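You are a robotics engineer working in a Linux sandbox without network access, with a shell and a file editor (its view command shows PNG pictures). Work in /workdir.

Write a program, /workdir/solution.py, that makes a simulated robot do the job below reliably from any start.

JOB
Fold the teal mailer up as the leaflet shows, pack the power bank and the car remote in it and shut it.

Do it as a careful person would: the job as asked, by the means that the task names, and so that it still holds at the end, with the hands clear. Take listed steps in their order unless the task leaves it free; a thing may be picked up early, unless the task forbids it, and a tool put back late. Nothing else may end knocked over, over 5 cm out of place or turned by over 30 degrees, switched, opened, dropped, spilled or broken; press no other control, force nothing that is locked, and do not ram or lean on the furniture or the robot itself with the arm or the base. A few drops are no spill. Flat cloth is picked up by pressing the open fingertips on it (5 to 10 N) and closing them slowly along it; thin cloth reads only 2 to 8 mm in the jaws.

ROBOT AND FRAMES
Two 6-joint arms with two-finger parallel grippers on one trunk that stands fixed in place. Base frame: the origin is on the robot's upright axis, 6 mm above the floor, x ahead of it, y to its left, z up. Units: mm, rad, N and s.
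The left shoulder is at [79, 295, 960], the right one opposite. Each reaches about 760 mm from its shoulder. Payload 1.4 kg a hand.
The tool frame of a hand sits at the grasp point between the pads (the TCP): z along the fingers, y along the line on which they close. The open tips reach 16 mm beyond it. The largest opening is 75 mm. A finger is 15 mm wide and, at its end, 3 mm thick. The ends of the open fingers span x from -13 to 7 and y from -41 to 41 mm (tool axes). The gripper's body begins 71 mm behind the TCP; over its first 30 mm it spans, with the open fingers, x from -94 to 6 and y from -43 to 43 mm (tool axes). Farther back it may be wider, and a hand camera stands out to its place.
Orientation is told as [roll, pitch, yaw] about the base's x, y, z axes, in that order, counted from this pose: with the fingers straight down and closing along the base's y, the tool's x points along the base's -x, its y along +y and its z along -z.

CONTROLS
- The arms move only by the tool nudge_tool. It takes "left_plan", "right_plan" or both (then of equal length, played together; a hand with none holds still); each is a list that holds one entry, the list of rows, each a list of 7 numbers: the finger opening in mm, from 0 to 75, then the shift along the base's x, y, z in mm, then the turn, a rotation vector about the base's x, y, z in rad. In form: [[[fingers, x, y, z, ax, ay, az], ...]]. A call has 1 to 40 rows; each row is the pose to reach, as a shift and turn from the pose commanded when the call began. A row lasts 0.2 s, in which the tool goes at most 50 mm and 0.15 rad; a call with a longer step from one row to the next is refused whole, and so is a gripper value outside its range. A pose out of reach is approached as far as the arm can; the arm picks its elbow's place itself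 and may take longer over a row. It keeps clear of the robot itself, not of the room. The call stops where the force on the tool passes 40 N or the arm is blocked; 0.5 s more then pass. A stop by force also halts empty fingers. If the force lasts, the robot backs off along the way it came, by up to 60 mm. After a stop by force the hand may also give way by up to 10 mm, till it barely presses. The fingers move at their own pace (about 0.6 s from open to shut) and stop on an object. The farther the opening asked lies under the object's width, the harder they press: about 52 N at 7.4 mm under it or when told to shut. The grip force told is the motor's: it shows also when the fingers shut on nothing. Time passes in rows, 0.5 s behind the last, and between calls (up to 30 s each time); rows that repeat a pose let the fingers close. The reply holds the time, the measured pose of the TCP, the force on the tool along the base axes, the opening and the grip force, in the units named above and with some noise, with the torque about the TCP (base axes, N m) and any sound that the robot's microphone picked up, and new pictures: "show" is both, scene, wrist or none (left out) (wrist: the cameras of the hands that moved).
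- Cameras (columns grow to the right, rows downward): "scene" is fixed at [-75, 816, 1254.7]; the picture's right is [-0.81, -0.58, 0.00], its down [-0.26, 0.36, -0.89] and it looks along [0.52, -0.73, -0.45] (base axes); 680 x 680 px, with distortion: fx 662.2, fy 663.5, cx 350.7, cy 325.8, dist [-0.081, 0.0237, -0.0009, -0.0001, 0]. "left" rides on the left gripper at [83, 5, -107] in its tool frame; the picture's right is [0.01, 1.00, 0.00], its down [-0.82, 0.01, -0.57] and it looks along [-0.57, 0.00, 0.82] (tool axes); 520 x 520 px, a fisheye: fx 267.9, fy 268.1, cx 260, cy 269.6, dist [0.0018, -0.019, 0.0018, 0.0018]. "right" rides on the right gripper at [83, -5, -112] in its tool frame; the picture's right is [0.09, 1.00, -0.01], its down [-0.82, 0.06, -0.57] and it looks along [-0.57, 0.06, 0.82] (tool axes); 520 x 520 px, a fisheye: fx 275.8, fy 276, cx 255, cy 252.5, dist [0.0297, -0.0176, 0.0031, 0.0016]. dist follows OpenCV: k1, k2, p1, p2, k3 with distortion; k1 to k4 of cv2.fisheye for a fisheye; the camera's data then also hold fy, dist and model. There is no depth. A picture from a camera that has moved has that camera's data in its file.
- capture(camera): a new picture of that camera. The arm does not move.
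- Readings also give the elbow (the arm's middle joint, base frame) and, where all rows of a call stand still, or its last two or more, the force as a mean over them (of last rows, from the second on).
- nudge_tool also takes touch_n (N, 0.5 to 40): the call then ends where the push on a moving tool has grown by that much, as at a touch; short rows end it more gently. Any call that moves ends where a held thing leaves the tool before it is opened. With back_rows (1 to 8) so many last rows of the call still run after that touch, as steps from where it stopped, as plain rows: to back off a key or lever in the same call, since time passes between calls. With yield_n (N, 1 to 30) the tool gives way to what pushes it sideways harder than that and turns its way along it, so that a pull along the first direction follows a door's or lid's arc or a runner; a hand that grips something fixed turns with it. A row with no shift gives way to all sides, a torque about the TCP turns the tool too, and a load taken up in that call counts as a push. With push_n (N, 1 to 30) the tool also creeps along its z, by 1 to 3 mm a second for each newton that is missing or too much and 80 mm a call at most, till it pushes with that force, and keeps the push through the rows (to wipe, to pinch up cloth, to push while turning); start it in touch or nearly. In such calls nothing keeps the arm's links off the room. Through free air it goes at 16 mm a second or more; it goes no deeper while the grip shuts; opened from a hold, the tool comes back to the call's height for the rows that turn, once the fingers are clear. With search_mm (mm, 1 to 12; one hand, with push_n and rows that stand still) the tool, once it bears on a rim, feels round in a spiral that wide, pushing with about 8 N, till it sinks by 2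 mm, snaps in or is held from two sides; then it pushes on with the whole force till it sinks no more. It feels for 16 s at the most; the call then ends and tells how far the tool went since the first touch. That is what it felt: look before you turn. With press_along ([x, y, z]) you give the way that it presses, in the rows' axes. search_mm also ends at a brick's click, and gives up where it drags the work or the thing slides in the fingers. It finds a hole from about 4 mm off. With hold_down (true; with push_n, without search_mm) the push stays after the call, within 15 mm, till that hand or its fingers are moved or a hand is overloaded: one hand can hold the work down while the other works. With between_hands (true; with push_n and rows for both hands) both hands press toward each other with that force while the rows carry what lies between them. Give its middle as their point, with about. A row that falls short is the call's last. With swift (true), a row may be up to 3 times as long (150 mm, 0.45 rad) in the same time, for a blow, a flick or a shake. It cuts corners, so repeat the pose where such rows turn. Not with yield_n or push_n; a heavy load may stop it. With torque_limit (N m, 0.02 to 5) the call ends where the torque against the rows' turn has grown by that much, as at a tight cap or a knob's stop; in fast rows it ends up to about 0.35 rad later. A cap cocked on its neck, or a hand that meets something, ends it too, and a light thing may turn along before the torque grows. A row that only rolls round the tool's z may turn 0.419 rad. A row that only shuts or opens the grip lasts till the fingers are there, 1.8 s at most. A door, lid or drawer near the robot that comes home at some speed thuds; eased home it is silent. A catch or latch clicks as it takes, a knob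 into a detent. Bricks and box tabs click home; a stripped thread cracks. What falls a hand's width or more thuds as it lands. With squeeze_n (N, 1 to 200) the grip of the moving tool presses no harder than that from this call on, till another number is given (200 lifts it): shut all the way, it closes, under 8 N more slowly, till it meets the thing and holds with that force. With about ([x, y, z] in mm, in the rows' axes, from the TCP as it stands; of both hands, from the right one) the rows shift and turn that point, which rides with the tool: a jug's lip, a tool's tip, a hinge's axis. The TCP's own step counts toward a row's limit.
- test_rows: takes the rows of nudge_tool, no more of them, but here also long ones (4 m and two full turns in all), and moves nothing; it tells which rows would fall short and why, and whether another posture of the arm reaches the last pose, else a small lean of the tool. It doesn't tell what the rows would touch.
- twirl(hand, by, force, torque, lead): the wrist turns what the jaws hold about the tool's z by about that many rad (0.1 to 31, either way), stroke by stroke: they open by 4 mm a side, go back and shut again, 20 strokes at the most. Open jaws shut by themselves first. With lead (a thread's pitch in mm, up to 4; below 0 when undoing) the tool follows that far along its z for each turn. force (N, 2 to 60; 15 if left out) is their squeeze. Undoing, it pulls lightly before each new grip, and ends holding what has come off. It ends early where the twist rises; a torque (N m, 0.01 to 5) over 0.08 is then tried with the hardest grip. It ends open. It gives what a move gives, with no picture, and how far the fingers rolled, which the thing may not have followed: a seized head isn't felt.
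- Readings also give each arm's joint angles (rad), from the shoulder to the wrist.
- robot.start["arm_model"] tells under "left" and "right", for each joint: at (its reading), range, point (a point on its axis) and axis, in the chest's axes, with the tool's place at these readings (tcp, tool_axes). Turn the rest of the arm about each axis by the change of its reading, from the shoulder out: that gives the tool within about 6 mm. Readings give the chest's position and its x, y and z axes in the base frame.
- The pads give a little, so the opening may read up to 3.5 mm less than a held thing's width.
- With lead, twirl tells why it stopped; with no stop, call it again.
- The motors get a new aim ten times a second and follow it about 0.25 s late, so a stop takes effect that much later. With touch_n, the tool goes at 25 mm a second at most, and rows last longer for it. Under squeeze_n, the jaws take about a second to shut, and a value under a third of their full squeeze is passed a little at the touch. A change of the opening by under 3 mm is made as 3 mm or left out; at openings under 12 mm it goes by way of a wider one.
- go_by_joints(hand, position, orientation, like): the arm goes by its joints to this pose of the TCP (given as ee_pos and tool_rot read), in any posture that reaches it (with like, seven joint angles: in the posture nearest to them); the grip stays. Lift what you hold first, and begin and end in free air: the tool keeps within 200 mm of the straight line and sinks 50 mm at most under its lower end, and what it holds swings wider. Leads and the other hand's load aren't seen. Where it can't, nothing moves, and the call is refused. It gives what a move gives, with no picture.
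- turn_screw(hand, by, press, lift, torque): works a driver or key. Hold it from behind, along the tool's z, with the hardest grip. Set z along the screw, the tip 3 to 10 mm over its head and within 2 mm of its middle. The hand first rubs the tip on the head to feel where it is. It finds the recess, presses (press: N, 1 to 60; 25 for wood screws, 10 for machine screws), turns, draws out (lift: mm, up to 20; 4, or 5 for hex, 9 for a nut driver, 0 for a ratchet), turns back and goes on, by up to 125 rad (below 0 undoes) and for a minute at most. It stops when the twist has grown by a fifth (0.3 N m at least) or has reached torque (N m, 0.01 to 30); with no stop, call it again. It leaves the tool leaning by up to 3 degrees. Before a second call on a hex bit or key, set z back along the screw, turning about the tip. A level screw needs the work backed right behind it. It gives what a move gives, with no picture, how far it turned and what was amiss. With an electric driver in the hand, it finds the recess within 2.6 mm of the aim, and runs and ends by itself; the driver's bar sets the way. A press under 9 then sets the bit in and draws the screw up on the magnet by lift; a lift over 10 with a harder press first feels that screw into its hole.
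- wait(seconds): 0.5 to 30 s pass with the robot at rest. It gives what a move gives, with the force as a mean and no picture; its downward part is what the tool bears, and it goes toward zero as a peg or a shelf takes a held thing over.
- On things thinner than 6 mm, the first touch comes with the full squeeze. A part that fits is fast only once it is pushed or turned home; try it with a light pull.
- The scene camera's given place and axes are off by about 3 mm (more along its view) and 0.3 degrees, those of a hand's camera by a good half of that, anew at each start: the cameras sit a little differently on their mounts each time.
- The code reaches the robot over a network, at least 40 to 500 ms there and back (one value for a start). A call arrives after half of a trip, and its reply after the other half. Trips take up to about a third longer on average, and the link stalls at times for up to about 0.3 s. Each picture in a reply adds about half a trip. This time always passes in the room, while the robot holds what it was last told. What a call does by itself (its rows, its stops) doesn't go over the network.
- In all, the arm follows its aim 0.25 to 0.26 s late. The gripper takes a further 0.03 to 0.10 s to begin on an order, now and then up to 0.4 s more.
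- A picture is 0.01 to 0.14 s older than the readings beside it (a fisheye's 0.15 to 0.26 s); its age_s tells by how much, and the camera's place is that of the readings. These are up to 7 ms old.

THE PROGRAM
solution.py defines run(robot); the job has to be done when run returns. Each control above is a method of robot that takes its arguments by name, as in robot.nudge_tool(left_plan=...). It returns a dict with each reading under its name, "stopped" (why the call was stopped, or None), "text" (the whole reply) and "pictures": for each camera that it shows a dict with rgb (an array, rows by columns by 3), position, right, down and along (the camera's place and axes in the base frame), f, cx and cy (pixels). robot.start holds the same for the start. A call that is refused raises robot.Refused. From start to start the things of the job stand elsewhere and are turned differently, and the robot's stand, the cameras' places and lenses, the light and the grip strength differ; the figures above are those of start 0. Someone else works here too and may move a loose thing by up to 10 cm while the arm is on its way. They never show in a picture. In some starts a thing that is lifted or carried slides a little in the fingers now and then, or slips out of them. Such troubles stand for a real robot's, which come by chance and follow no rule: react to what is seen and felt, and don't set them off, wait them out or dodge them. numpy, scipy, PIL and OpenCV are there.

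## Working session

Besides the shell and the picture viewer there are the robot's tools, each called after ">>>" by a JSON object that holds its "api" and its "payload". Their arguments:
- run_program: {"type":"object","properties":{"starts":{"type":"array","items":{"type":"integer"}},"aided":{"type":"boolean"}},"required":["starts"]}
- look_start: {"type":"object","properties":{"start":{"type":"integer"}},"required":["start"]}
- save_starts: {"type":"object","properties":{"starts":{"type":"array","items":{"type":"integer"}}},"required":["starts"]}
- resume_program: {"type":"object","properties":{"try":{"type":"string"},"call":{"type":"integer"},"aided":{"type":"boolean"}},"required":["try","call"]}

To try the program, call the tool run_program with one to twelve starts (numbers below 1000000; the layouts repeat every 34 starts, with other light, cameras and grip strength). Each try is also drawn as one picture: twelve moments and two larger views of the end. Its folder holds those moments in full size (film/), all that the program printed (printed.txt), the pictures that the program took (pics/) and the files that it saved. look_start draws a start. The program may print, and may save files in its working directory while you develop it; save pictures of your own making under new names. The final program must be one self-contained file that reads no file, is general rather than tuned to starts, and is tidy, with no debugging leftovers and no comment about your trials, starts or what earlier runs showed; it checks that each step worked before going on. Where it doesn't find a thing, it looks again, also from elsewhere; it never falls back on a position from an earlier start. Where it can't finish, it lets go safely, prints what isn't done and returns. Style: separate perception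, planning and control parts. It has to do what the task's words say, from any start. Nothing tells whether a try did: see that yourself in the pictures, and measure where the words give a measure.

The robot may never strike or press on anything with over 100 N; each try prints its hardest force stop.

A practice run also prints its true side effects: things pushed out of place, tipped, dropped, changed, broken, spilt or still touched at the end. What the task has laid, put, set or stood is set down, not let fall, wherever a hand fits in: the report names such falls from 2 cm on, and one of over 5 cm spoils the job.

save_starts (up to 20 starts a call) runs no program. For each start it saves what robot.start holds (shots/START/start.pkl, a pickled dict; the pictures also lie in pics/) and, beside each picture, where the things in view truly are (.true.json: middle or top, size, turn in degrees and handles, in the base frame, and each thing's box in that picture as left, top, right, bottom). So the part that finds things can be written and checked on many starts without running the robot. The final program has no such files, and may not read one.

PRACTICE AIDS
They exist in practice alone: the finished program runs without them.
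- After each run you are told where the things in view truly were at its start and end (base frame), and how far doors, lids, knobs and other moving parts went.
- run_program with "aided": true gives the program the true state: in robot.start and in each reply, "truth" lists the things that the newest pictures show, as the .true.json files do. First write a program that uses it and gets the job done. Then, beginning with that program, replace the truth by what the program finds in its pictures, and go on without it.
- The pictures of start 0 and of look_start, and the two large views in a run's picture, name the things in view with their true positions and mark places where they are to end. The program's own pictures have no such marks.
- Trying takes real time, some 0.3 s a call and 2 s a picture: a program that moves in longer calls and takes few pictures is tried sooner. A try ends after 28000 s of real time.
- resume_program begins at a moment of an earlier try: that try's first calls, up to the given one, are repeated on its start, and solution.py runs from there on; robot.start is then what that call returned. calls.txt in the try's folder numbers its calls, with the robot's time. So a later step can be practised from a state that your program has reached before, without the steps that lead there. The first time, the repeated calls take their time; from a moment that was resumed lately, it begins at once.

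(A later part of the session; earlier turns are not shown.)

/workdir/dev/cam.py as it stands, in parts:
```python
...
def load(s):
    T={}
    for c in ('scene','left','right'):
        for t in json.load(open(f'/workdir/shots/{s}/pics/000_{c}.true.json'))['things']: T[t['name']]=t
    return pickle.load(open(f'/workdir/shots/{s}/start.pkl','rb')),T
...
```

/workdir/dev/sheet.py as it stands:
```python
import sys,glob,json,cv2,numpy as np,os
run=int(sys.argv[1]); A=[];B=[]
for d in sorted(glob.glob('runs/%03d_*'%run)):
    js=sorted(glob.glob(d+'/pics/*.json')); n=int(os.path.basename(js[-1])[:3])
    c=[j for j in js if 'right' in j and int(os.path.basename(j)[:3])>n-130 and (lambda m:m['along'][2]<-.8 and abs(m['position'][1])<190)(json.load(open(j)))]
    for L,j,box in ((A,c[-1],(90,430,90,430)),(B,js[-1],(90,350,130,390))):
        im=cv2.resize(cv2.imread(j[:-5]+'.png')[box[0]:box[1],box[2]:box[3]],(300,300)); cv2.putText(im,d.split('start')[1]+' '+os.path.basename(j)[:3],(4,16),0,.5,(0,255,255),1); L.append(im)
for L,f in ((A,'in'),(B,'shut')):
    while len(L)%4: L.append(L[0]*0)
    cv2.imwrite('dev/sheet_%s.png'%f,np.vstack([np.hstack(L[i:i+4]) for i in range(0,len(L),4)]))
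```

```bash
cd /workdir && for f in $(ls runs/101_start465635/pics/*right.json | tail -22); do python3 -c "
import json,sys;m=json.load(open('$f'));print('$f'[-14:],m['position'],m['along'])"; done
```

```text
199_right.json [287.5, -191.4, 955.8] [0.6685, 0.7432, -0.0292]
205_right.json [286.1, -191.1, 955.2] [0.6689, 0.7427, -0.0331]
210_right.json [294.0, -189.5, 955.2] [0.6596, 0.7511, -0.029]
269_right.json [294.5, -194.8, 953.5] [0.6619, 0.7488, -0.0338]
281_right.json [292.7, -193.7, 954.1] [0.6644, 0.7465, -0.0357]
286_right.json [293.2, -192.6, 953.8] [0.6613, 0.7493, -0.0338]
294_right.json [304.2, -193.7, 953.9] [0.6361, 0.7708, -0.0367]
317_right.json [307.9, -186.8, 953.7] [0.6267, 0.7787, -0.0304]
321_right.json [307.2, -186.8, 953.6] [0.6271, 0.7783, -0.0304]
338_right.json [300.4, -186.6, 956.8] [0.6438, 0.7645, -0.0326]
342_right.json [403.4, -43.2, 978.7] [-0.0795, 0.7705, -0.6325]
347_right.json [335.2, -378.4, 937.3] [0.7835, 0.4125, -0.4647]
349_right.json [343.3, -373.2, 873.5] [0.7818, 0.4195, -0.4614]
360_right.json [302.9, -188.6, 954.6] [0.6396, 0.768, -0.0322]
364_right.json [394.7, -43.5, 979.8] [-0.0425, 0.7771, -0.6279]
368_right.json [287.5, -179.8, 955.7] [0.6713, 0.7407, -0.0278]
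384_right.json [289.2, -180.5, 954.8] [0.6649, 0.7464, -0.0302]
395_right.json [290.5, -178.0, 954.2] [0.6677, 0.7438, -0.0285]
416_right.json [278.0, -170.0, 953.7] [0.7041, 0.7095, -0.0281]
423_right.json [272.9, -168.4, 954.3] [0.7063, 0.7073, -0.0279]
428_right.json [274.6, -170.6, 954.0] [0.7028, 0.7109, -0.0269]
436_right.json [309.3, -243.4, 900.4] [0.3137, 0.8974, 0.3104]
```

```bash
cd /workdir && sed -i "s/m\['along'\]\[2\]<-.8/m['along'][2]<-.5 and m['along'][1]>.6/; s/(90,430,90,430)/(260,520,130,390)/; s/(90,350,130,390)/(260,520,130,390)/" dev/sheet.py && python3 dev/sheet.py 101
```

```text
(no output)
```

View /workdir/dev/sheet_in.png

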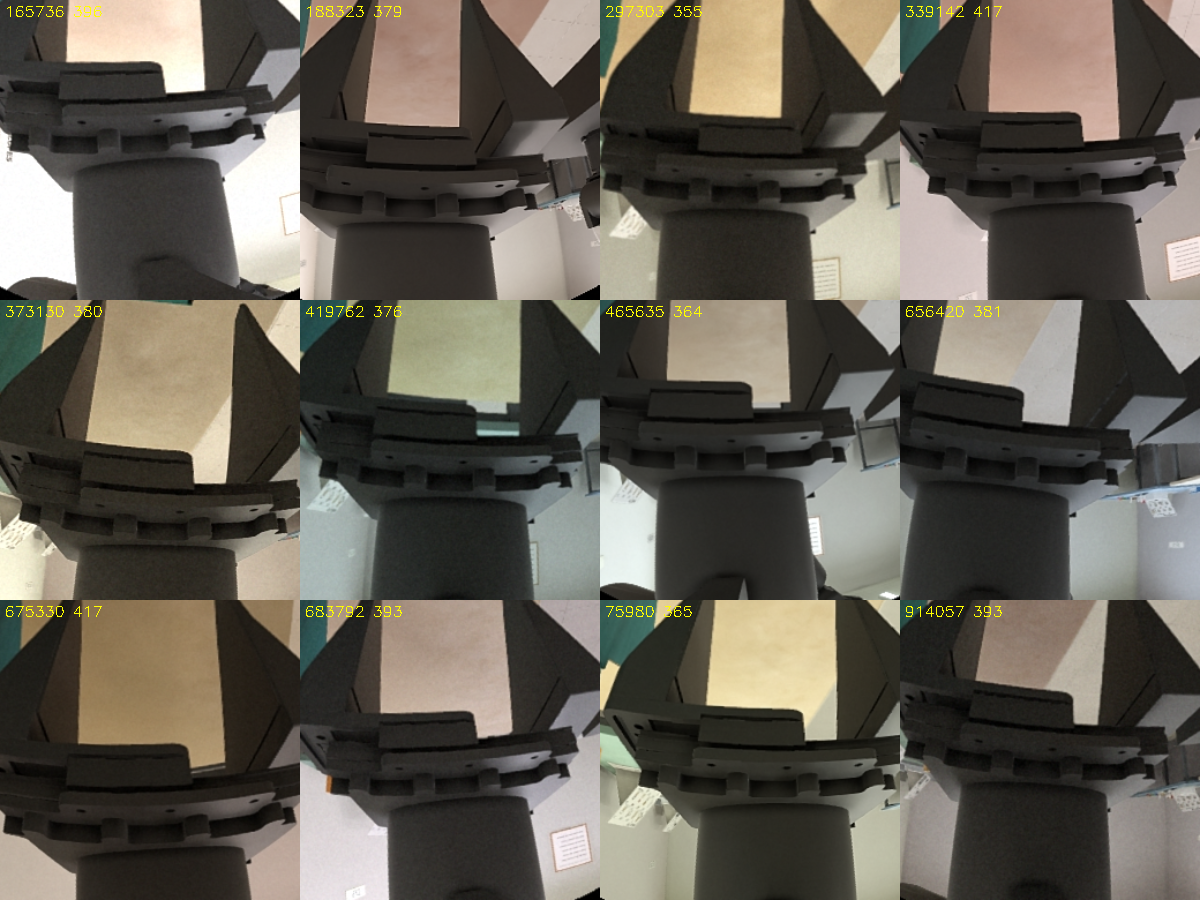

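View /workdir/dev/sheet_shut.png

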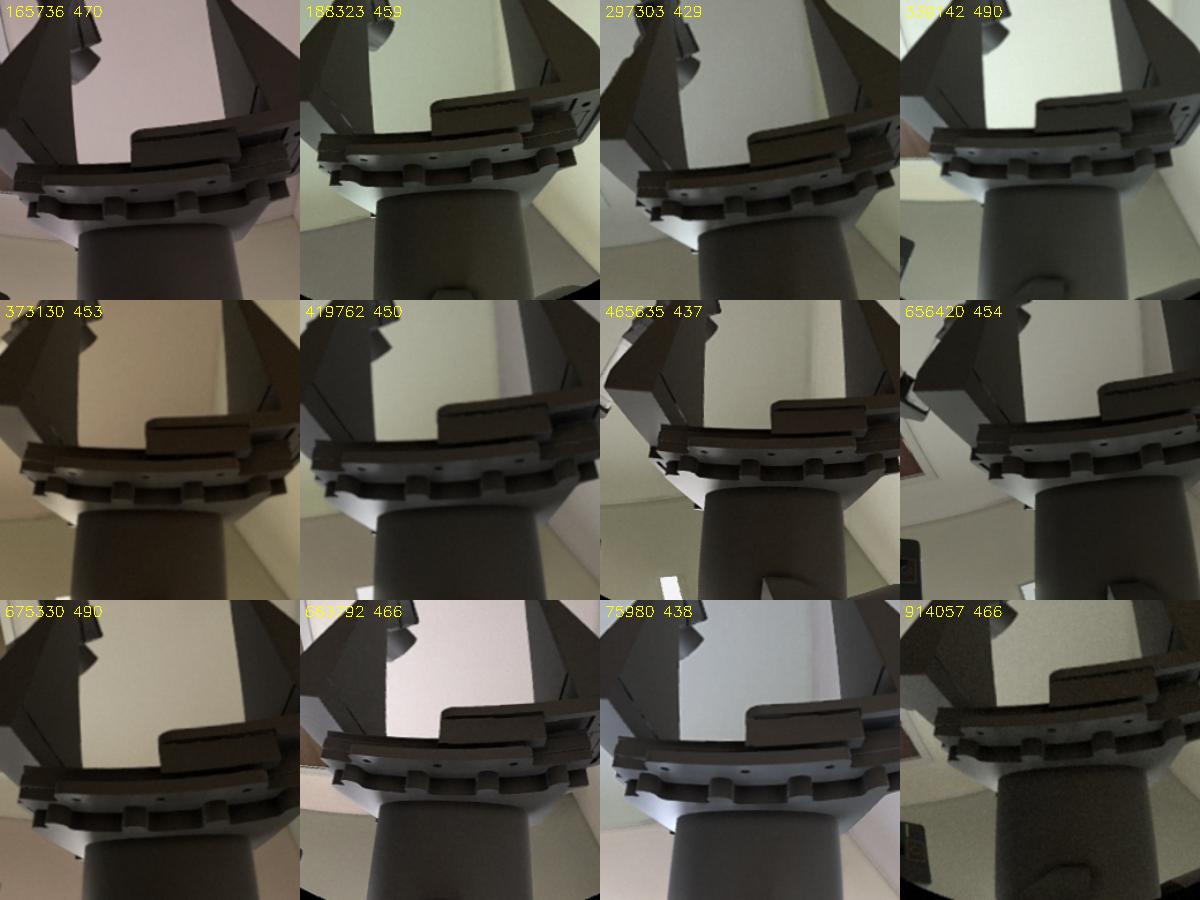

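```bash
cd /workdir && sed -i "s/c\[-1\],(260,520,130,390)/c[-1],(0,280,90,370)/; s/js\[-1\],(260,520,130,390)/js[-1],(30,210,170,350)/; s/\],(300,300))/][::-1,::-1],(300,300))/" dev/sheet.py && python3 dev/sheet.py 101
```

```text
(no output)
```

View /workdir/dev/sheet_in.png

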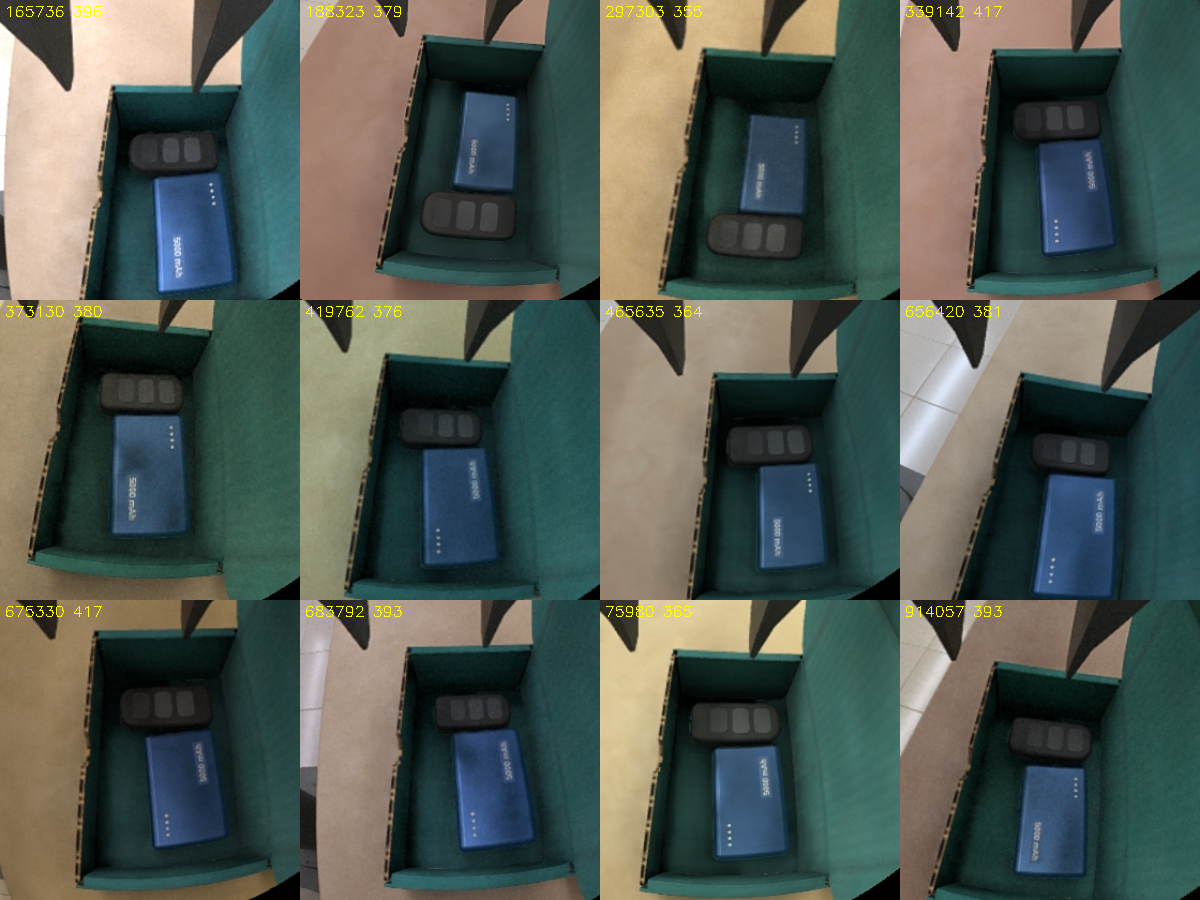

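View /workdir/dev/sheet_shut.png

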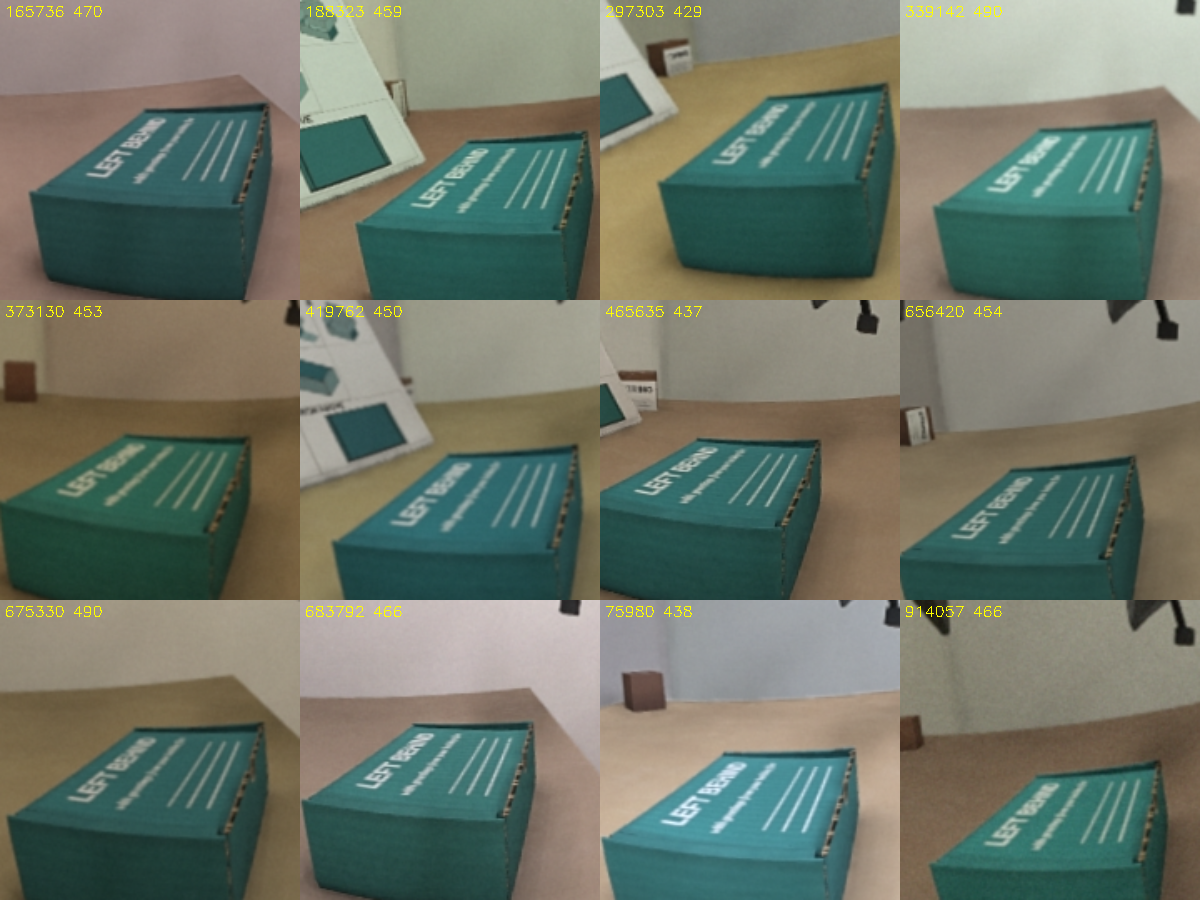

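```bash
cd /workdir
python3 -c "
import random,glob
random.seed(77)
L=[0,2,3,4,8,10,11,12,13,15,19,17,21,23,25,27,28,29,30,33,6,9]
S=[34*random.randrange(1000,29000)+l for l in L]
print(S[:11],S[11:],[s for s in S if glob.glob('runs/*_start%d'%s)])"; cmp solution.py dev/v3.py
```

```text
[924290, 315556, 397089, 253814, 301928, 249162, 950413, 162192, 359665, 564585, 655573] [715105, 298949, 196067, 653335, 736637, 770570, 591765, 36716, 982259, 345888, 65595] []
```

>>> {"api": "run_program", "payload": {"starts": [924290,315556,397089,253814,301928,249162,950413,162192,359665,564585,655573]}}

```text
start 924290: the program ran to its end; ended at 787 s after 407 calls; force stops 0; side effects: none; picture: runs/102_start924290/film.png
truly, at the start (base frame, mm): teal mailer middle [460.0, -10.0, 736.0], turned 77.0 degrees; power bank middle [431.0, 468.0, 743.0], turned -153.0 degrees; teal mailer inside top [456.0, -9.0, 737.0], turned 77.0 degrees; car remote middle [590.0, -259.0, 742.0], turned 85.0 degrees; teal mailer left inner wall middle [420.0, -187.0, 736.0], turned to 0.0 degrees (shut 90.0, open 0.0); teal mailer left wall top middle [427.0, -156.0, 736.0], turned to 0.0 degrees (shut 90.0, open 0.0)
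truly, at the end (base frame, mm): teal mailer middle [432.0, 10.0, 736.0], turned -89.0 degrees; teal mailer left wall top middle [430.0, 95.0, 794.0], turned to 81.0 degrees (shut 90.0, open 0.0); teal mailer left outer wall middle [430.0, 98.0, 765.0], turned to 89.6 degrees (shut 90.0, open 0.0); teal mailer left inner wall middle [430.0, 91.0, 766.0], turned to 98.2 degrees (shut 90.0, open 0.0); teal mailer right wall top middle [434.0, -76.0, 794.0], turned to 80.8 degrees (shut 90.0, open 0.0); teal mailer right outer wall middle [434.0, -79.0, 765.0], turned to 89.6 degrees (shut 90.0, open 0.0); teal mailer right inner wall middle [434.0, -72.0, 767.0], turned to 98.4 degrees (shut 90.0, open 0.0); teal mailer front wall middle [379.0, 8.0, 765.0], turned to 89.1 degrees (shut 90.0, open 0.0); teal mailer lid middle [432.0, 10.0, 792.0], turned to 91.3 degrees (shut 90.0, open 0.0)
truly, parts that move: teal mailer left inner wall turns from 90 (shut) to 0 (open) degrees: 0 at the start, 0 to 105.8 on the way, 98.2 at the end; teal mailer left wall top turns from 90 (shut) to 0 (open) degrees: 0 at the start, 0 to 98.4 on the way, 81 at the end; teal mailer right lid wing turns from 90 (shut) to 0 (open) degrees: 0 at the start, -13.1 to 172 on the way, 93.2 at the end; teal mailer right back ear turns from 90 (shut) to 0 (open) degrees: 0 at the start, -44.4 to 164.3 on the way, 89.5 at the end; teal mailer left outer wall turns from 90 (shut) to 0 (open) degrees: -0 at the start, -0 to 90.6 on the way, 89.6 at the end; teal mailer left back ear turns from 90 (shut) to 0 (open) degrees: 0 at the start, -44.4 to 162.8 on the way, 89.5 at the end; teal mailer right inner wall turns from 90 (shut) to 0 (open) degrees: 0 at the start, 0 to 111.5 on the way, 98.4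 at the end; teal mailer right wall top turns from 90 (shut) to 0 (open) degrees: 0 at the start, 0 to 99 on the way, 80.8 at the end
The mailer is folded, packed and shut.

start 315556: the program ran to its end; ended at 768 s after 400 calls; force stops 0; side effects: none; picture: runs/102_start315556/film.png
truly, at the start (base frame, mm): teal mailer middle [487.0, 46.0, 742.0], turned 160.0 degrees; power bank middle [560.0, 312.0, 749.0], turned -114.0 degrees; teal mailer inside top [485.0, 43.0, 744.0], turned 160.0 degrees; car remote middle [600.0, -445.0, 749.0], turned 50.0 degrees; teal mailer right inner wall middle [316.0, 108.0, 742.0], turned to -0.0 degrees (shut 90.0, open 0.0); teal mailer right wall top middle [346.0, 97.0, 742.0], turned to -0.0 degrees (shut 90.0, open 0.0); teal mailer right outer wall middle [376.0, 86.0, 742.0], turned to -0.0 degrees (shut 90.0, open 0.0); teal mailer right front ear middle [412.0, 158.0, 742.0], turned to -0.0 degrees (shut 90.0, open 0.0); teal mailer right back ear middle [358.0, 8.0, 742.0], turned to 0.0 degrees (shut 90.0, open 0.0); teal mailer front wall middle [514.0, 123.0, 742.0], turned to 0.0 degrees (shut 90.0, open 0.0); teal mailer right lid wing middle [339.0, -73.0, 742.0], turned to 0.0 degrees (shut 90.0, open 0.0); teal mailer back wall middle [459.0, -31.0, 742.0], turned to -0.0 degrees (shut 90.0, open 0.0); teal mailer lid middle [432.0, -106.0, 742.0], turned to -0.0 degrees (shut 90.0, open 0.0); teal mailer left front ear middle [615.0, 85.0, 742.0], turned to -0.0 degrees (shut 90.0, open 0.0); teal mailer left outer wall middle [597.0, 6.0, 742.0], turned to -0.0 degrees (shut 90.0, open 0.0); teal mailer left back ear middle [561.0, -66.0, 742.0], turned to 0.0 degrees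 (shut 90.0, open 0.0)
truly, at the end (base frame, mm): teal mailer middle [440.0, -8.0, 742.0], turned -94.0 degrees; teal mailer right wall top middle [435.0, -93.0, 801.0], turned to 80.9 degrees (shut 90.0, open 0.0); teal mailer left wall top middle [445.0, 77.0, 801.0], turned to 81.0 degrees (shut 90.0, open 0.0); teal mailer right outer wall middle [435.0, -96.0, 772.0], turned to 89.6 degrees (shut 90.0, open 0.0); teal mailer left outer wall middle [446.0, 80.0, 772.0], turned to 89.6 degrees (shut 90.0, open 0.0); teal mailer right inner wall middle [435.0, -89.0, 773.0], turned to 98.3 degrees (shut 90.0, open 0.0); teal mailer left inner wall middle [445.0, 73.0, 773.0], turned to 98.3 degrees (shut 90.0, open 0.0); teal mailer front wall middle [387.0, -5.0, 771.0], turned to 89.1 degrees (shut 90.0, open 0.0); teal mailer lid middle [440.0, -8.0, 798.0], turned to 91.3 degrees (shut 90.0, open 0.0)
truly, parts that move: teal mailer right inner wall turns from 90 (shut) to 0 (open) degrees: -0 at the start, -0 to 111.3 on the way, 98.3 at the end; teal mailer right wall top turns from 90 (shut) to 0 (open) degrees: -0 at the start, -0 to 98.4 on the way, 80.9 at the end; teal mailer right outer wall turns from 90 (shut) to 0 (open) degrees: -0 at the start, -0 to 90.6 on the way, 89.6 at the end; teal mailer right front ear turns from 90 (shut) to 0 (open) degrees: -0 at the start, -58.2 to 160.9 on the way, 89.5 at the end; teal mailer right back ear turns from 90 (shut) to 0 (open) degrees: 0 at the start, -49.2 to 159.5 on the way, 89.5 at the end; teal mailer front wall turns from 90 (shut) to 0 (open) degrees: 0 at the start, 0 to 156.3 on the way, 89.1 at the end; teal mailer right lid wing turns from 90 (shut) to 0 (open) degrees: 0 at the start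, -12.7 to 172 on the way, 92.1 at the end; teal mailer back wall turns from 90 (shut) to 0 (open) degrees: -0 at the start, -0 to 153.6 on the way, 91.3 at the end
The mailer is folded, packed and shut.

start 397089: the program ran to its end; ended at 836 s after 405 calls; force stops 0; side effects: none; picture: runs/102_start397089/film.png
truly, at the start (base frame, mm): teal mailer middle [375.0, -70.0, 751.0], turned -84.0 degrees; power bank middle [441.0, -447.0, 757.0], turned -145.0 degrees; teal mailer inside top [379.0, -69.0, 752.0], turned -84.0 degrees; car remote middle [339.0, 217.0, 757.0], turned -136.0 degrees; teal mailer left inner wall middle [355.0, 111.0, 751.0], turned to 0.0 degrees (shut 90.0, open 0.0); teal mailer left wall top middle [358.0, 79.0, 751.0], turned to 0.0 degrees (shut 90.0, open 0.0); teal mailer left outer wall middle [362.0, 47.0, 751.0], turned to -0.0 degrees (shut 90.0, open 0.0); teal mailer left front ear middle [284.0, 29.0, 751.0], turned to -0.0 degrees (shut 90.0, open 0.0); teal mailer left back ear middle [443.0, 46.0, 751.0], turned to 0.0 degrees (shut 90.0, open 0.0); teal mailer right front ear middle [307.0, -186.0, 751.0], turned to -0.0 degrees (shut 90.0, open 0.0); teal mailer front wall middle [294.0, -79.0, 751.0], turned to 0.0 degrees (shut 90.0, open 0.0); teal mailer right outer wall middle [388.0, -187.0, 751.0], turned to -0.0 degrees (shut 90.0, open 0.0); teal mailer right wall top middle [392.0, -219.0, 751.0], turned to 0.0 degrees (shut 90.0, open 0.0); teal mailer right inner wall middle [395.0, -250.0, 751.0], turned to 0.0 degrees (shut 90.0, open 0.0); teal mailer back wall middle [456.0, -61.0, 751.0], turned to -0.0 degrees (shut 90.0, open 0.0); teal mailer left lid wing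 middle [525.0, 46.0, 751.0], turned to 0.0 degrees (shut 90.0, open 0.0)
truly, at the end (base frame, mm): teal mailer middle [430.0, 14.0, 751.0], turned -96.0 degrees; teal mailer left wall top middle [438.0, 99.0, 809.0], turned to 80.8 degrees (shut 90.0, open 0.0); teal mailer left outer wall middle [439.0, 102.0, 780.0], turned to 89.6 degrees (shut 90.0, open 0.0); teal mailer right wall top middle [422.0, -71.0, 809.0], turned to 80.2 degrees (shut 90.0, open 0.0); teal mailer left inner wall middle [438.0, 95.0, 781.0], turned to 98.4 degrees (shut 90.0, open 0.0); teal mailer right outer wall middle [422.0, -74.0, 780.0], turned to 89.6 degrees (shut 90.0, open 0.0); teal mailer right inner wall middle [422.0, -67.0, 781.0], turned to 99.0 degrees (shut 90.0, open 0.0); teal mailer front wall middle [377.0, 19.0, 779.0], turned to 89.1 degrees (shut 90.0, open 0.0); teal mailer tuck flap middle [380.0, 19.0, 778.0], turned to 88.3 degrees (shut 90.0, open 0.0); teal mailer lid middle [430.0, 14.0, 806.0], turned to 91.3 degrees (shut 90.0, open 0.0)
truly, parts that move: teal mailer left inner wall turns from 90 (shut) to 0 (open) degrees: 0 at the start, 0 to 111.3 on the way, 98.4 at the end; teal mailer left wall top turns from 90 (shut) to 0 (open) degrees: 0 at the start, 0 to 98.5 on the way, 80.8 at the end; teal mailer left outer wall turns from 90 (shut) to 0 (open) degrees: -0 at the start, -0 to 90.5 on the way, 89.6 at the end; teal mailer left front ear turns from 90 (shut) to 0 (open) degrees: -0 at the start, -65.8 to 162.1 on the way, 89.5 at the end; teal mailer left back ear turns from 90 (shut) to 0 (open) degrees: 0 at the start, -45.5 to 165.8 on the way, 89.5 at the end; teal mailer right front ear turns from 90 (shut) to 0 (open) degrees: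 -0 at the start, -65.8 to 163.8 on the way, 89.5 at the end; teal mailer front wall turns from 90 (shut) to 0 (open) degrees: 0 at the start, 0 to 158.3 on the way, 89.1 at the end; teal mailer right outer wall turns from 90 (shut) to 0 (open) degrees: -0 at the start, -0 to 90.6 on the way, 89.6 at the end
The mailer is folded, packed and shut.

start 253814: the program ran to its end; ended at 356 s after 178 calls; force stops 1, the hardest at 40 N; side effects: none; picture: runs/102_start253814/film.png
truly, at the start (base frame, mm): teal mailer middle [397.0, -94.0, 741.0], turned -35.0 degrees; power bank middle [497.0, -446.0, 747.0], turned -175.0 degrees; teal mailer inside top [399.0, -91.0, 742.0], turned -35.0 degrees; car remote middle [377.0, 178.0, 747.0], turned -160.0 degrees; teal mailer right front ear middle [440.0, -221.0, 741.0], turned to -0.0 degrees (shut 90.0, open 0.0); teal mailer front wall middle [350.0, -161.0, 741.0], turned to 0.0 degrees (shut 90.0, open 0.0); teal mailer right outer wall middle [493.0, -161.0, 741.0], turned to -0.0 degrees (shut 90.0, open 0.0); teal mailer right wall top middle [520.0, -179.0, 741.0], turned to 0.0 degrees (shut 90.0, open 0.0); teal mailer right inner wall middle [546.0, -197.0, 741.0], turned to 0.0 degrees (shut 90.0, open 0.0); teal mailer left front ear middle [262.0, -98.0, 741.0], turned to -0.0 degrees (shut 90.0, open 0.0); teal mailer right back ear middle [531.0, -90.0, 741.0], turned to 0.0 degrees (shut 90.0, open 0.0); teal mailer left outer wall middle [300.0, -27.0, 741.0], turned to -0.0 degrees (shut 90.0, open 0.0); teal mailer back wall middle [443.0, -27.0, 741.0], turned to -0.0 degrees (shut 90.0, open 0.0); teal mailer left wall top middle [274.0, -8.0, 741.0], turned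 to 0.0 degrees (shut 90.0, open 0.0); teal mailer left inner wall middle [247.0, 10.0, 741.0], turned to 0.0 degrees (shut 90.0, open 0.0); teal mailer left back ear middle [354.0, 33.0, 741.0], turned to 0.0 degrees (shut 90.0, open 0.0)
truly, at the end (base frame, mm): teal mailer middle [374.0, -14.0, 741.0], turned -5.0 degrees; power bank middle [497.0, -446.0, 747.0], turned -175.0 degrees; teal mailer inside top [375.0, -10.0, 742.0], turned -5.0 degrees; car remote middle [487.0, 338.0, 747.0], turned -175.0 degrees; teal mailer left lid wing middle [284.0, 82.0, 814.0], turned to -4.3 degrees (shut 90.0, open 0.0); teal mailer lid middle [381.0, 72.0, 813.0], turned to 86.1 degrees (shut 90.0, open 0.0); teal mailer tuck flap middle [380.0, 52.0, 886.0], turned to -18.2 degrees (shut 90.0, open 0.0); teal mailer left front ear middle [267.0, -69.0, 770.0], turned to -39.5 degrees (shut 90.0, open 0.0); teal mailer left back ear middle [273.0, 72.0, 753.0], turned to 0.1 degrees (shut 90.0, open 0.0); teal mailer front wall middle [370.0, -63.0, 769.0], turned to 96.5 degrees (shut 90.0, open 0.0); teal mailer back wall middle [381.0, 65.0, 753.0], turned to 25.5 degrees (shut 90.0, open 0.0); teal mailer right front ear middle [471.0, -86.0, 770.0], turned to -39.5 degrees (shut 90.0, open 0.0); teal mailer right lid wing middle [479.0, 65.0, 814.0], turned to -4.3 degrees (shut 90.0, open 0.0); teal mailer right back ear middle [488.0, 55.0, 753.0], turned to 0.1 degrees (shut 90.0, open 0.0); teal mailer left outer wall middle [257.0, -4.0, 741.0], turned to 0.0 degrees (shut 90.0, open 0.0); teal mailer left wall top middle [225.0, -1.0, 741.0], turned to -0.0 degrees (shut 90.0, open 0.0)
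truly, parts that move: teal mailer right front ear turns from 90 (shut) to 0 (open) degrees: -0 at the start, -74.6 to -0 on the way, -39.5 at the end; teal mailer front wall turns from 90 (shut) to 0 (open) degrees: 0 at the start, 0 to 161 on the way, 96.5 at the end; teal mailer right outer wall turns from 90 (shut) to 0 (open) degrees: -0 at the start, -0 to 0.4 on the way, 0.1 at the end; teal mailer right wall top turns from 90 (shut) to 0 (open) degrees: 0 at the start, 0 to 0 on the way, -0 at the end; teal mailer right inner wall turns from 90 (shut) to 0 (open) degrees: 0 at the start, 0 to 0 on the way, -0 at the end; teal mailer left front ear turns from 90 (shut) to 0 (open) degrees: -0 at the start, -74.6 to -0 on the way, -39.5 at the end; teal mailer right back ear turns from 90 (shut) to 0 (open) degrees: 0 at the start, 0 to 0.1 on the way, 0.1 at the end; teal mailer left outer wall turns from 90 (shut) to 0 (open) degrees: -0 at the start, -0 to 0.4 on the way, 0 at the end
Trying again, as stopped in row 30 (left hand): the force on the tool passed its limit at 40 N (the readings are from after the stop); the commanded pose is now the measured one
Trying again, as the mailer is not to be made out
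Stopped, as the mailer is not to be made out. Not done: fold up the front and the back wall; turn the box; fold the ears in; fold the first side wall; fold the second side wall; pack the car remote and the power bank; fold the flaps of the lid; set its wings square; shut the lid.

start 301928: the program ran to its end; ended at 813 s after 415 calls; force stops 0; side effects: none; picture: runs/102_start301928/film.png
truly, at the start (base frame, mm): teal mailer middle [445.0, -78.0, 734.0], turned 140.0 degrees; power bank middle [525.0, 120.0, 740.0], turned 105.0 degrees; teal mailer inside top [442.0, -81.0, 735.0], turned 140.0 degrees; car remote middle [231.0, -407.0, 740.0], turned -144.0 degrees; teal mailer right lid wing middle [265.0, -138.0, 734.0], turned to 0.0 degrees (shut 90.0, open 0.0); teal mailer lid middle [340.0, -201.0, 734.0], turned to -0.0 degrees (shut 90.0, open 0.0); teal mailer tuck flap middle [291.0, -259.0, 734.0], turned to -0.0 degrees (shut 90.0, open 0.0); teal mailer right back ear middle [311.0, -69.0, 734.0], turned to 0.0 degrees (shut 90.0, open 0.0); teal mailer back wall middle [392.0, -140.0, 734.0], turned to -0.0 degrees (shut 90.0, open 0.0); teal mailer left lid wing middle [415.0, -265.0, 734.0], turned to 0.0 degrees (shut 90.0, open 0.0); teal mailer right outer wall middle [355.0, -2.0, 734.0], turned to -0.0 degrees (shut 90.0, open 0.0); teal mailer left back ear middle [475.0, -209.0, 734.0], turned to 0.0 degrees (shut 90.0, open 0.0); teal mailer right wall top middle [330.0, 19.0, 734.0], turned to 0.0 degrees (shut 90.0, open 0.0); teal mailer right inner wall middle [306.0, 40.0, 734.0], turned to 0.0 degrees (shut 90.0, open 0.0); teal mailer left outer wall middle [534.0, -154.0, 734.0], turned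 to -0.0 degrees (shut 90.0, open 0.0); teal mailer right front ear middle [414.0, 53.0, 734.0], turned to -0.0 degrees (shut 90.0, open 0.0)
truly, at the end (base frame, mm): teal mailer middle [470.0, -1.0, 734.0], turned -90.0 degrees; teal mailer right wall top middle [470.0, -86.0, 792.0], turned to 83.7 degrees (shut 90.0, open 0.0); teal mailer left wall top middle [471.0, 84.0, 793.0], turned to 80.6 degrees (shut 90.0, open 0.0); teal mailer right outer wall middle [470.0, -90.0, 763.0], turned to 89.5 degrees (shut 90.0, open 0.0); teal mailer left outer wall middle [471.0, 87.0, 763.0], turned to 89.6 degrees (shut 90.0, open 0.0); teal mailer right inner wall middle [470.0, -83.0, 764.0], turned to 95.5 degrees (shut 90.0, open 0.0); teal mailer left inner wall middle [471.0, 80.0, 765.0], turned to 98.6 degrees (shut 90.0, open 0.0); teal mailer front wall middle [417.0, -1.0, 763.0], turned to 89.1 degrees (shut 90.0, open 0.0); teal mailer lid middle [470.0, -1.0, 790.0], turned to 91.3 degrees (shut 90.0, open 0.0)
truly, parts that move: teal mailer right lid wing turns from 90 (shut) to 0 (open) degrees: 0 at the start, -11 to 172 on the way, 93.2 at the end; teal mailer lid turns from 90 (shut) to 0 (open) degrees: -0 at the start, -14.1 to 91.3 on the way, 91.3 at the end; teal mailer tuck flap turns from 90 (shut) to 0 (open) degrees: -0 at the start, -0 to 134.2 on the way, 88.3 at the end; teal mailer right back ear turns from 90 (shut) to 0 (open) degrees: 0 at the start, -41.5 to 159 on the way, 89.5 at the end; teal mailer back wall turns from 90 (shut) to 0 (open) degrees: -0 at the start, -0 to 151.6 on the way, 91.3 at the end; teal mailer left lid wing turns from 90 (shut) to 0 (open) degrees: 0 at the start, -11 to 155.8 on the way, 91.3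 at the end; teal mailer right outer wall turns from 90 (shut) to 0 (open) degrees: -0 at the start, -0 to 90.6 on the way, 89.5 at the end; teal mailer left back ear turns from 90 (shut) to 0 (open) degrees: 0 at the start, -41.5 to 168.8 on the way, 89.5 at the end
The mailer is folded, packed and shut.

start 249162: the program ran to its end; ended at 926 s after 426 calls; force stops 0; side effects: none; picture: runs/102_start249162/film.png
truly, at the start (base frame, mm): teal mailer middle [449.0, 126.0, 743.0], turned -61.0 degrees; power bank middle [436.0, 426.0, 750.0], turned -3.0 degrees; teal mailer inside top [452.0, 128.0, 744.0], turned -61.0 degrees; car remote middle [549.0, -157.0, 749.0], turned 153.0 degrees; teal mailer left wall top middle [375.0, 257.0, 743.0], turned to 0.0 degrees (shut 90.0, open 0.0); teal mailer left inner wall middle [360.0, 285.0, 743.0], turned to 0.0 degrees (shut 90.0, open 0.0); teal mailer left outer wall middle [391.0, 229.0, 743.0], turned to -0.0 degrees (shut 90.0, open 0.0); teal mailer left back ear middle [466.0, 259.0, 743.0], turned to 0.0 degrees (shut 90.0, open 0.0); teal mailer left front ear middle [326.0, 181.0, 743.0], turned to -0.0 degrees (shut 90.0, open 0.0); teal mailer left lid wing middle [542.0, 291.0, 743.0], turned to 0.0 degrees (shut 90.0, open 0.0); teal mailer back wall middle [520.0, 166.0, 743.0], turned to -0.0 degrees (shut 90.0, open 0.0); teal mailer front wall middle [378.0, 86.0, 743.0], turned to 0.0 degrees (shut 90.0, open 0.0); teal mailer lid middle [589.0, 205.0, 743.0], turned to -0.0 degrees (shut 90.0, open 0.0); teal mailer right back ear middle [571.0, 71.0, 743.0], turned to 0.0 degrees (shut 90.0, open 0.0); teal mailer right outer wall middle [506.0, 24.0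, 743.0], turned to -0.0 degrees (shut 90.0, open 0.0); teal mailer tuck flap middle [656.0, 242.0, 743.0], turned to -0.0 degrees (shut 90.0, open 0.0)
truly, at the end (base frame, mm): teal mailer middle [453.0, 9.0, 743.0], turned -86.0 degrees; teal mailer left wall top middle [447.0, 94.0, 801.0], turned to 80.4 degrees (shut 90.0, open 0.0); teal mailer left outer wall middle [447.0, 97.0, 772.0], turned to 89.6 degrees (shut 90.0, open 0.0); teal mailer left inner wall middle [448.0, 90.0, 773.0], turned to 98.8 degrees (shut 90.0, open 0.0); teal mailer right wall top middle [458.0, -76.0, 801.0], turned to 80.6 degrees (shut 90.0, open 0.0); teal mailer right outer wall middle [458.0, -79.0, 772.0], turned to 89.6 degrees (shut 90.0, open 0.0); teal mailer right inner wall middle [458.0, -72.0, 773.0], turned to 98.6 degrees (shut 90.0, open 0.0); teal mailer front wall middle [400.0, 6.0, 771.0], turned to 89.1 degrees (shut 90.0, open 0.0); teal mailer lid middle [453.0, 9.0, 798.0], turned to 91.3 degrees (shut 90.0, open 0.0)
truly, parts that move: teal mailer left wall top turns from 90 (shut) to 0 (open) degrees: 0 at the start, 0 to 98.2 on the way, 80.4 at the end; teal mailer left inner wall turns from 90 (shut) to 0 (open) degrees: 0 at the start, 0 to 111 on the way, 98.8 at the end; teal mailer left outer wall turns from 90 (shut) to 0 (open) degrees: -0 at the start, -0 to 90.6 on the way, 89.6 at the end; teal mailer left back ear turns from 90 (shut) to 0 (open) degrees: 0 at the start, -45.8 to 163.4 on the way, 89.5 at the end; teal mailer left front ear turns from 90 (shut) to 0 (open) degrees: -0 at the start, -53.9 to 161.1 on the way, 89.5 at the end; teal mailer left lid wing turns from 90 (shut) to 0 (open) degrees: 0 at the start, -9.5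 to 159.5 on the way, 93.6 at the end; teal mailer back wall turns from 90 (shut) to 0 (open) degrees: -0 at the start, -0 to 152.8 on the way, 91.3 at the end; teal mailer front wall turns from 90 (shut) to 0 (open) degrees: 0 at the start, 0 to 155.1 on the way, 89.1 at the end
The mailer is folded, packed and shut.

start 950413: the program ran to its end; ended at 840 s after 400 calls; force stops 0; side effects: none; picture: runs/102_start950413/film.png
truly, at the start (base frame, mm): teal mailer middle [402.0, 40.0, 742.0], turned 158.0 degrees; power bank middle [374.0, -301.0, 748.0], turned -148.0 degrees; teal mailer inside top [400.0, 36.0, 743.0], turned 158.0 degrees; car remote middle [405.0, 512.0, 749.0], turned 1.0 degrees; teal mailer lid middle [342.0, -110.0, 742.0], turned to -0.0 degrees (shut 90.0, open 0.0); teal mailer right front ear middle [331.0, 154.0, 742.0], turned to -0.0 degrees (shut 90.0, open 0.0); teal mailer right lid wing middle [251.0, -74.0, 742.0], turned to 0.0 degrees (shut 90.0, open 0.0); teal mailer back wall middle [372.0, -36.0, 742.0], turned to -0.0 degrees (shut 90.0, open 0.0); teal mailer right back ear middle [272.0, 6.0, 742.0], turned to 0.0 degrees (shut 90.0, open 0.0); teal mailer tuck flap middle [314.0, -181.0, 742.0], turned to -0.0 degrees (shut 90.0, open 0.0); teal mailer left lid wing middle [433.0, -147.0, 742.0], turned to 0.0 degrees (shut 90.0, open 0.0); teal mailer right wall top middle [263.0, 96.0, 742.0], turned to 0.0 degrees (shut 90.0, open 0.0); teal mailer right outer wall middle [293.0, 84.0, 742.0], turned to -0.0 degrees (shut 90.0, open 0.0); teal mailer front wall middle [432.0, 115.0, 742.0], turned to 0.0 degrees (shut 90.0, open 0.0); teal mailer right inner wall middle [233.0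, 107.0, 742.0], turned to 0.0 degrees (shut 90.0, open 0.0); teal mailer left back ear middle [472.0, -74.0, 742.0], turned to 0.0 degrees (shut 90.0, open 0.0)
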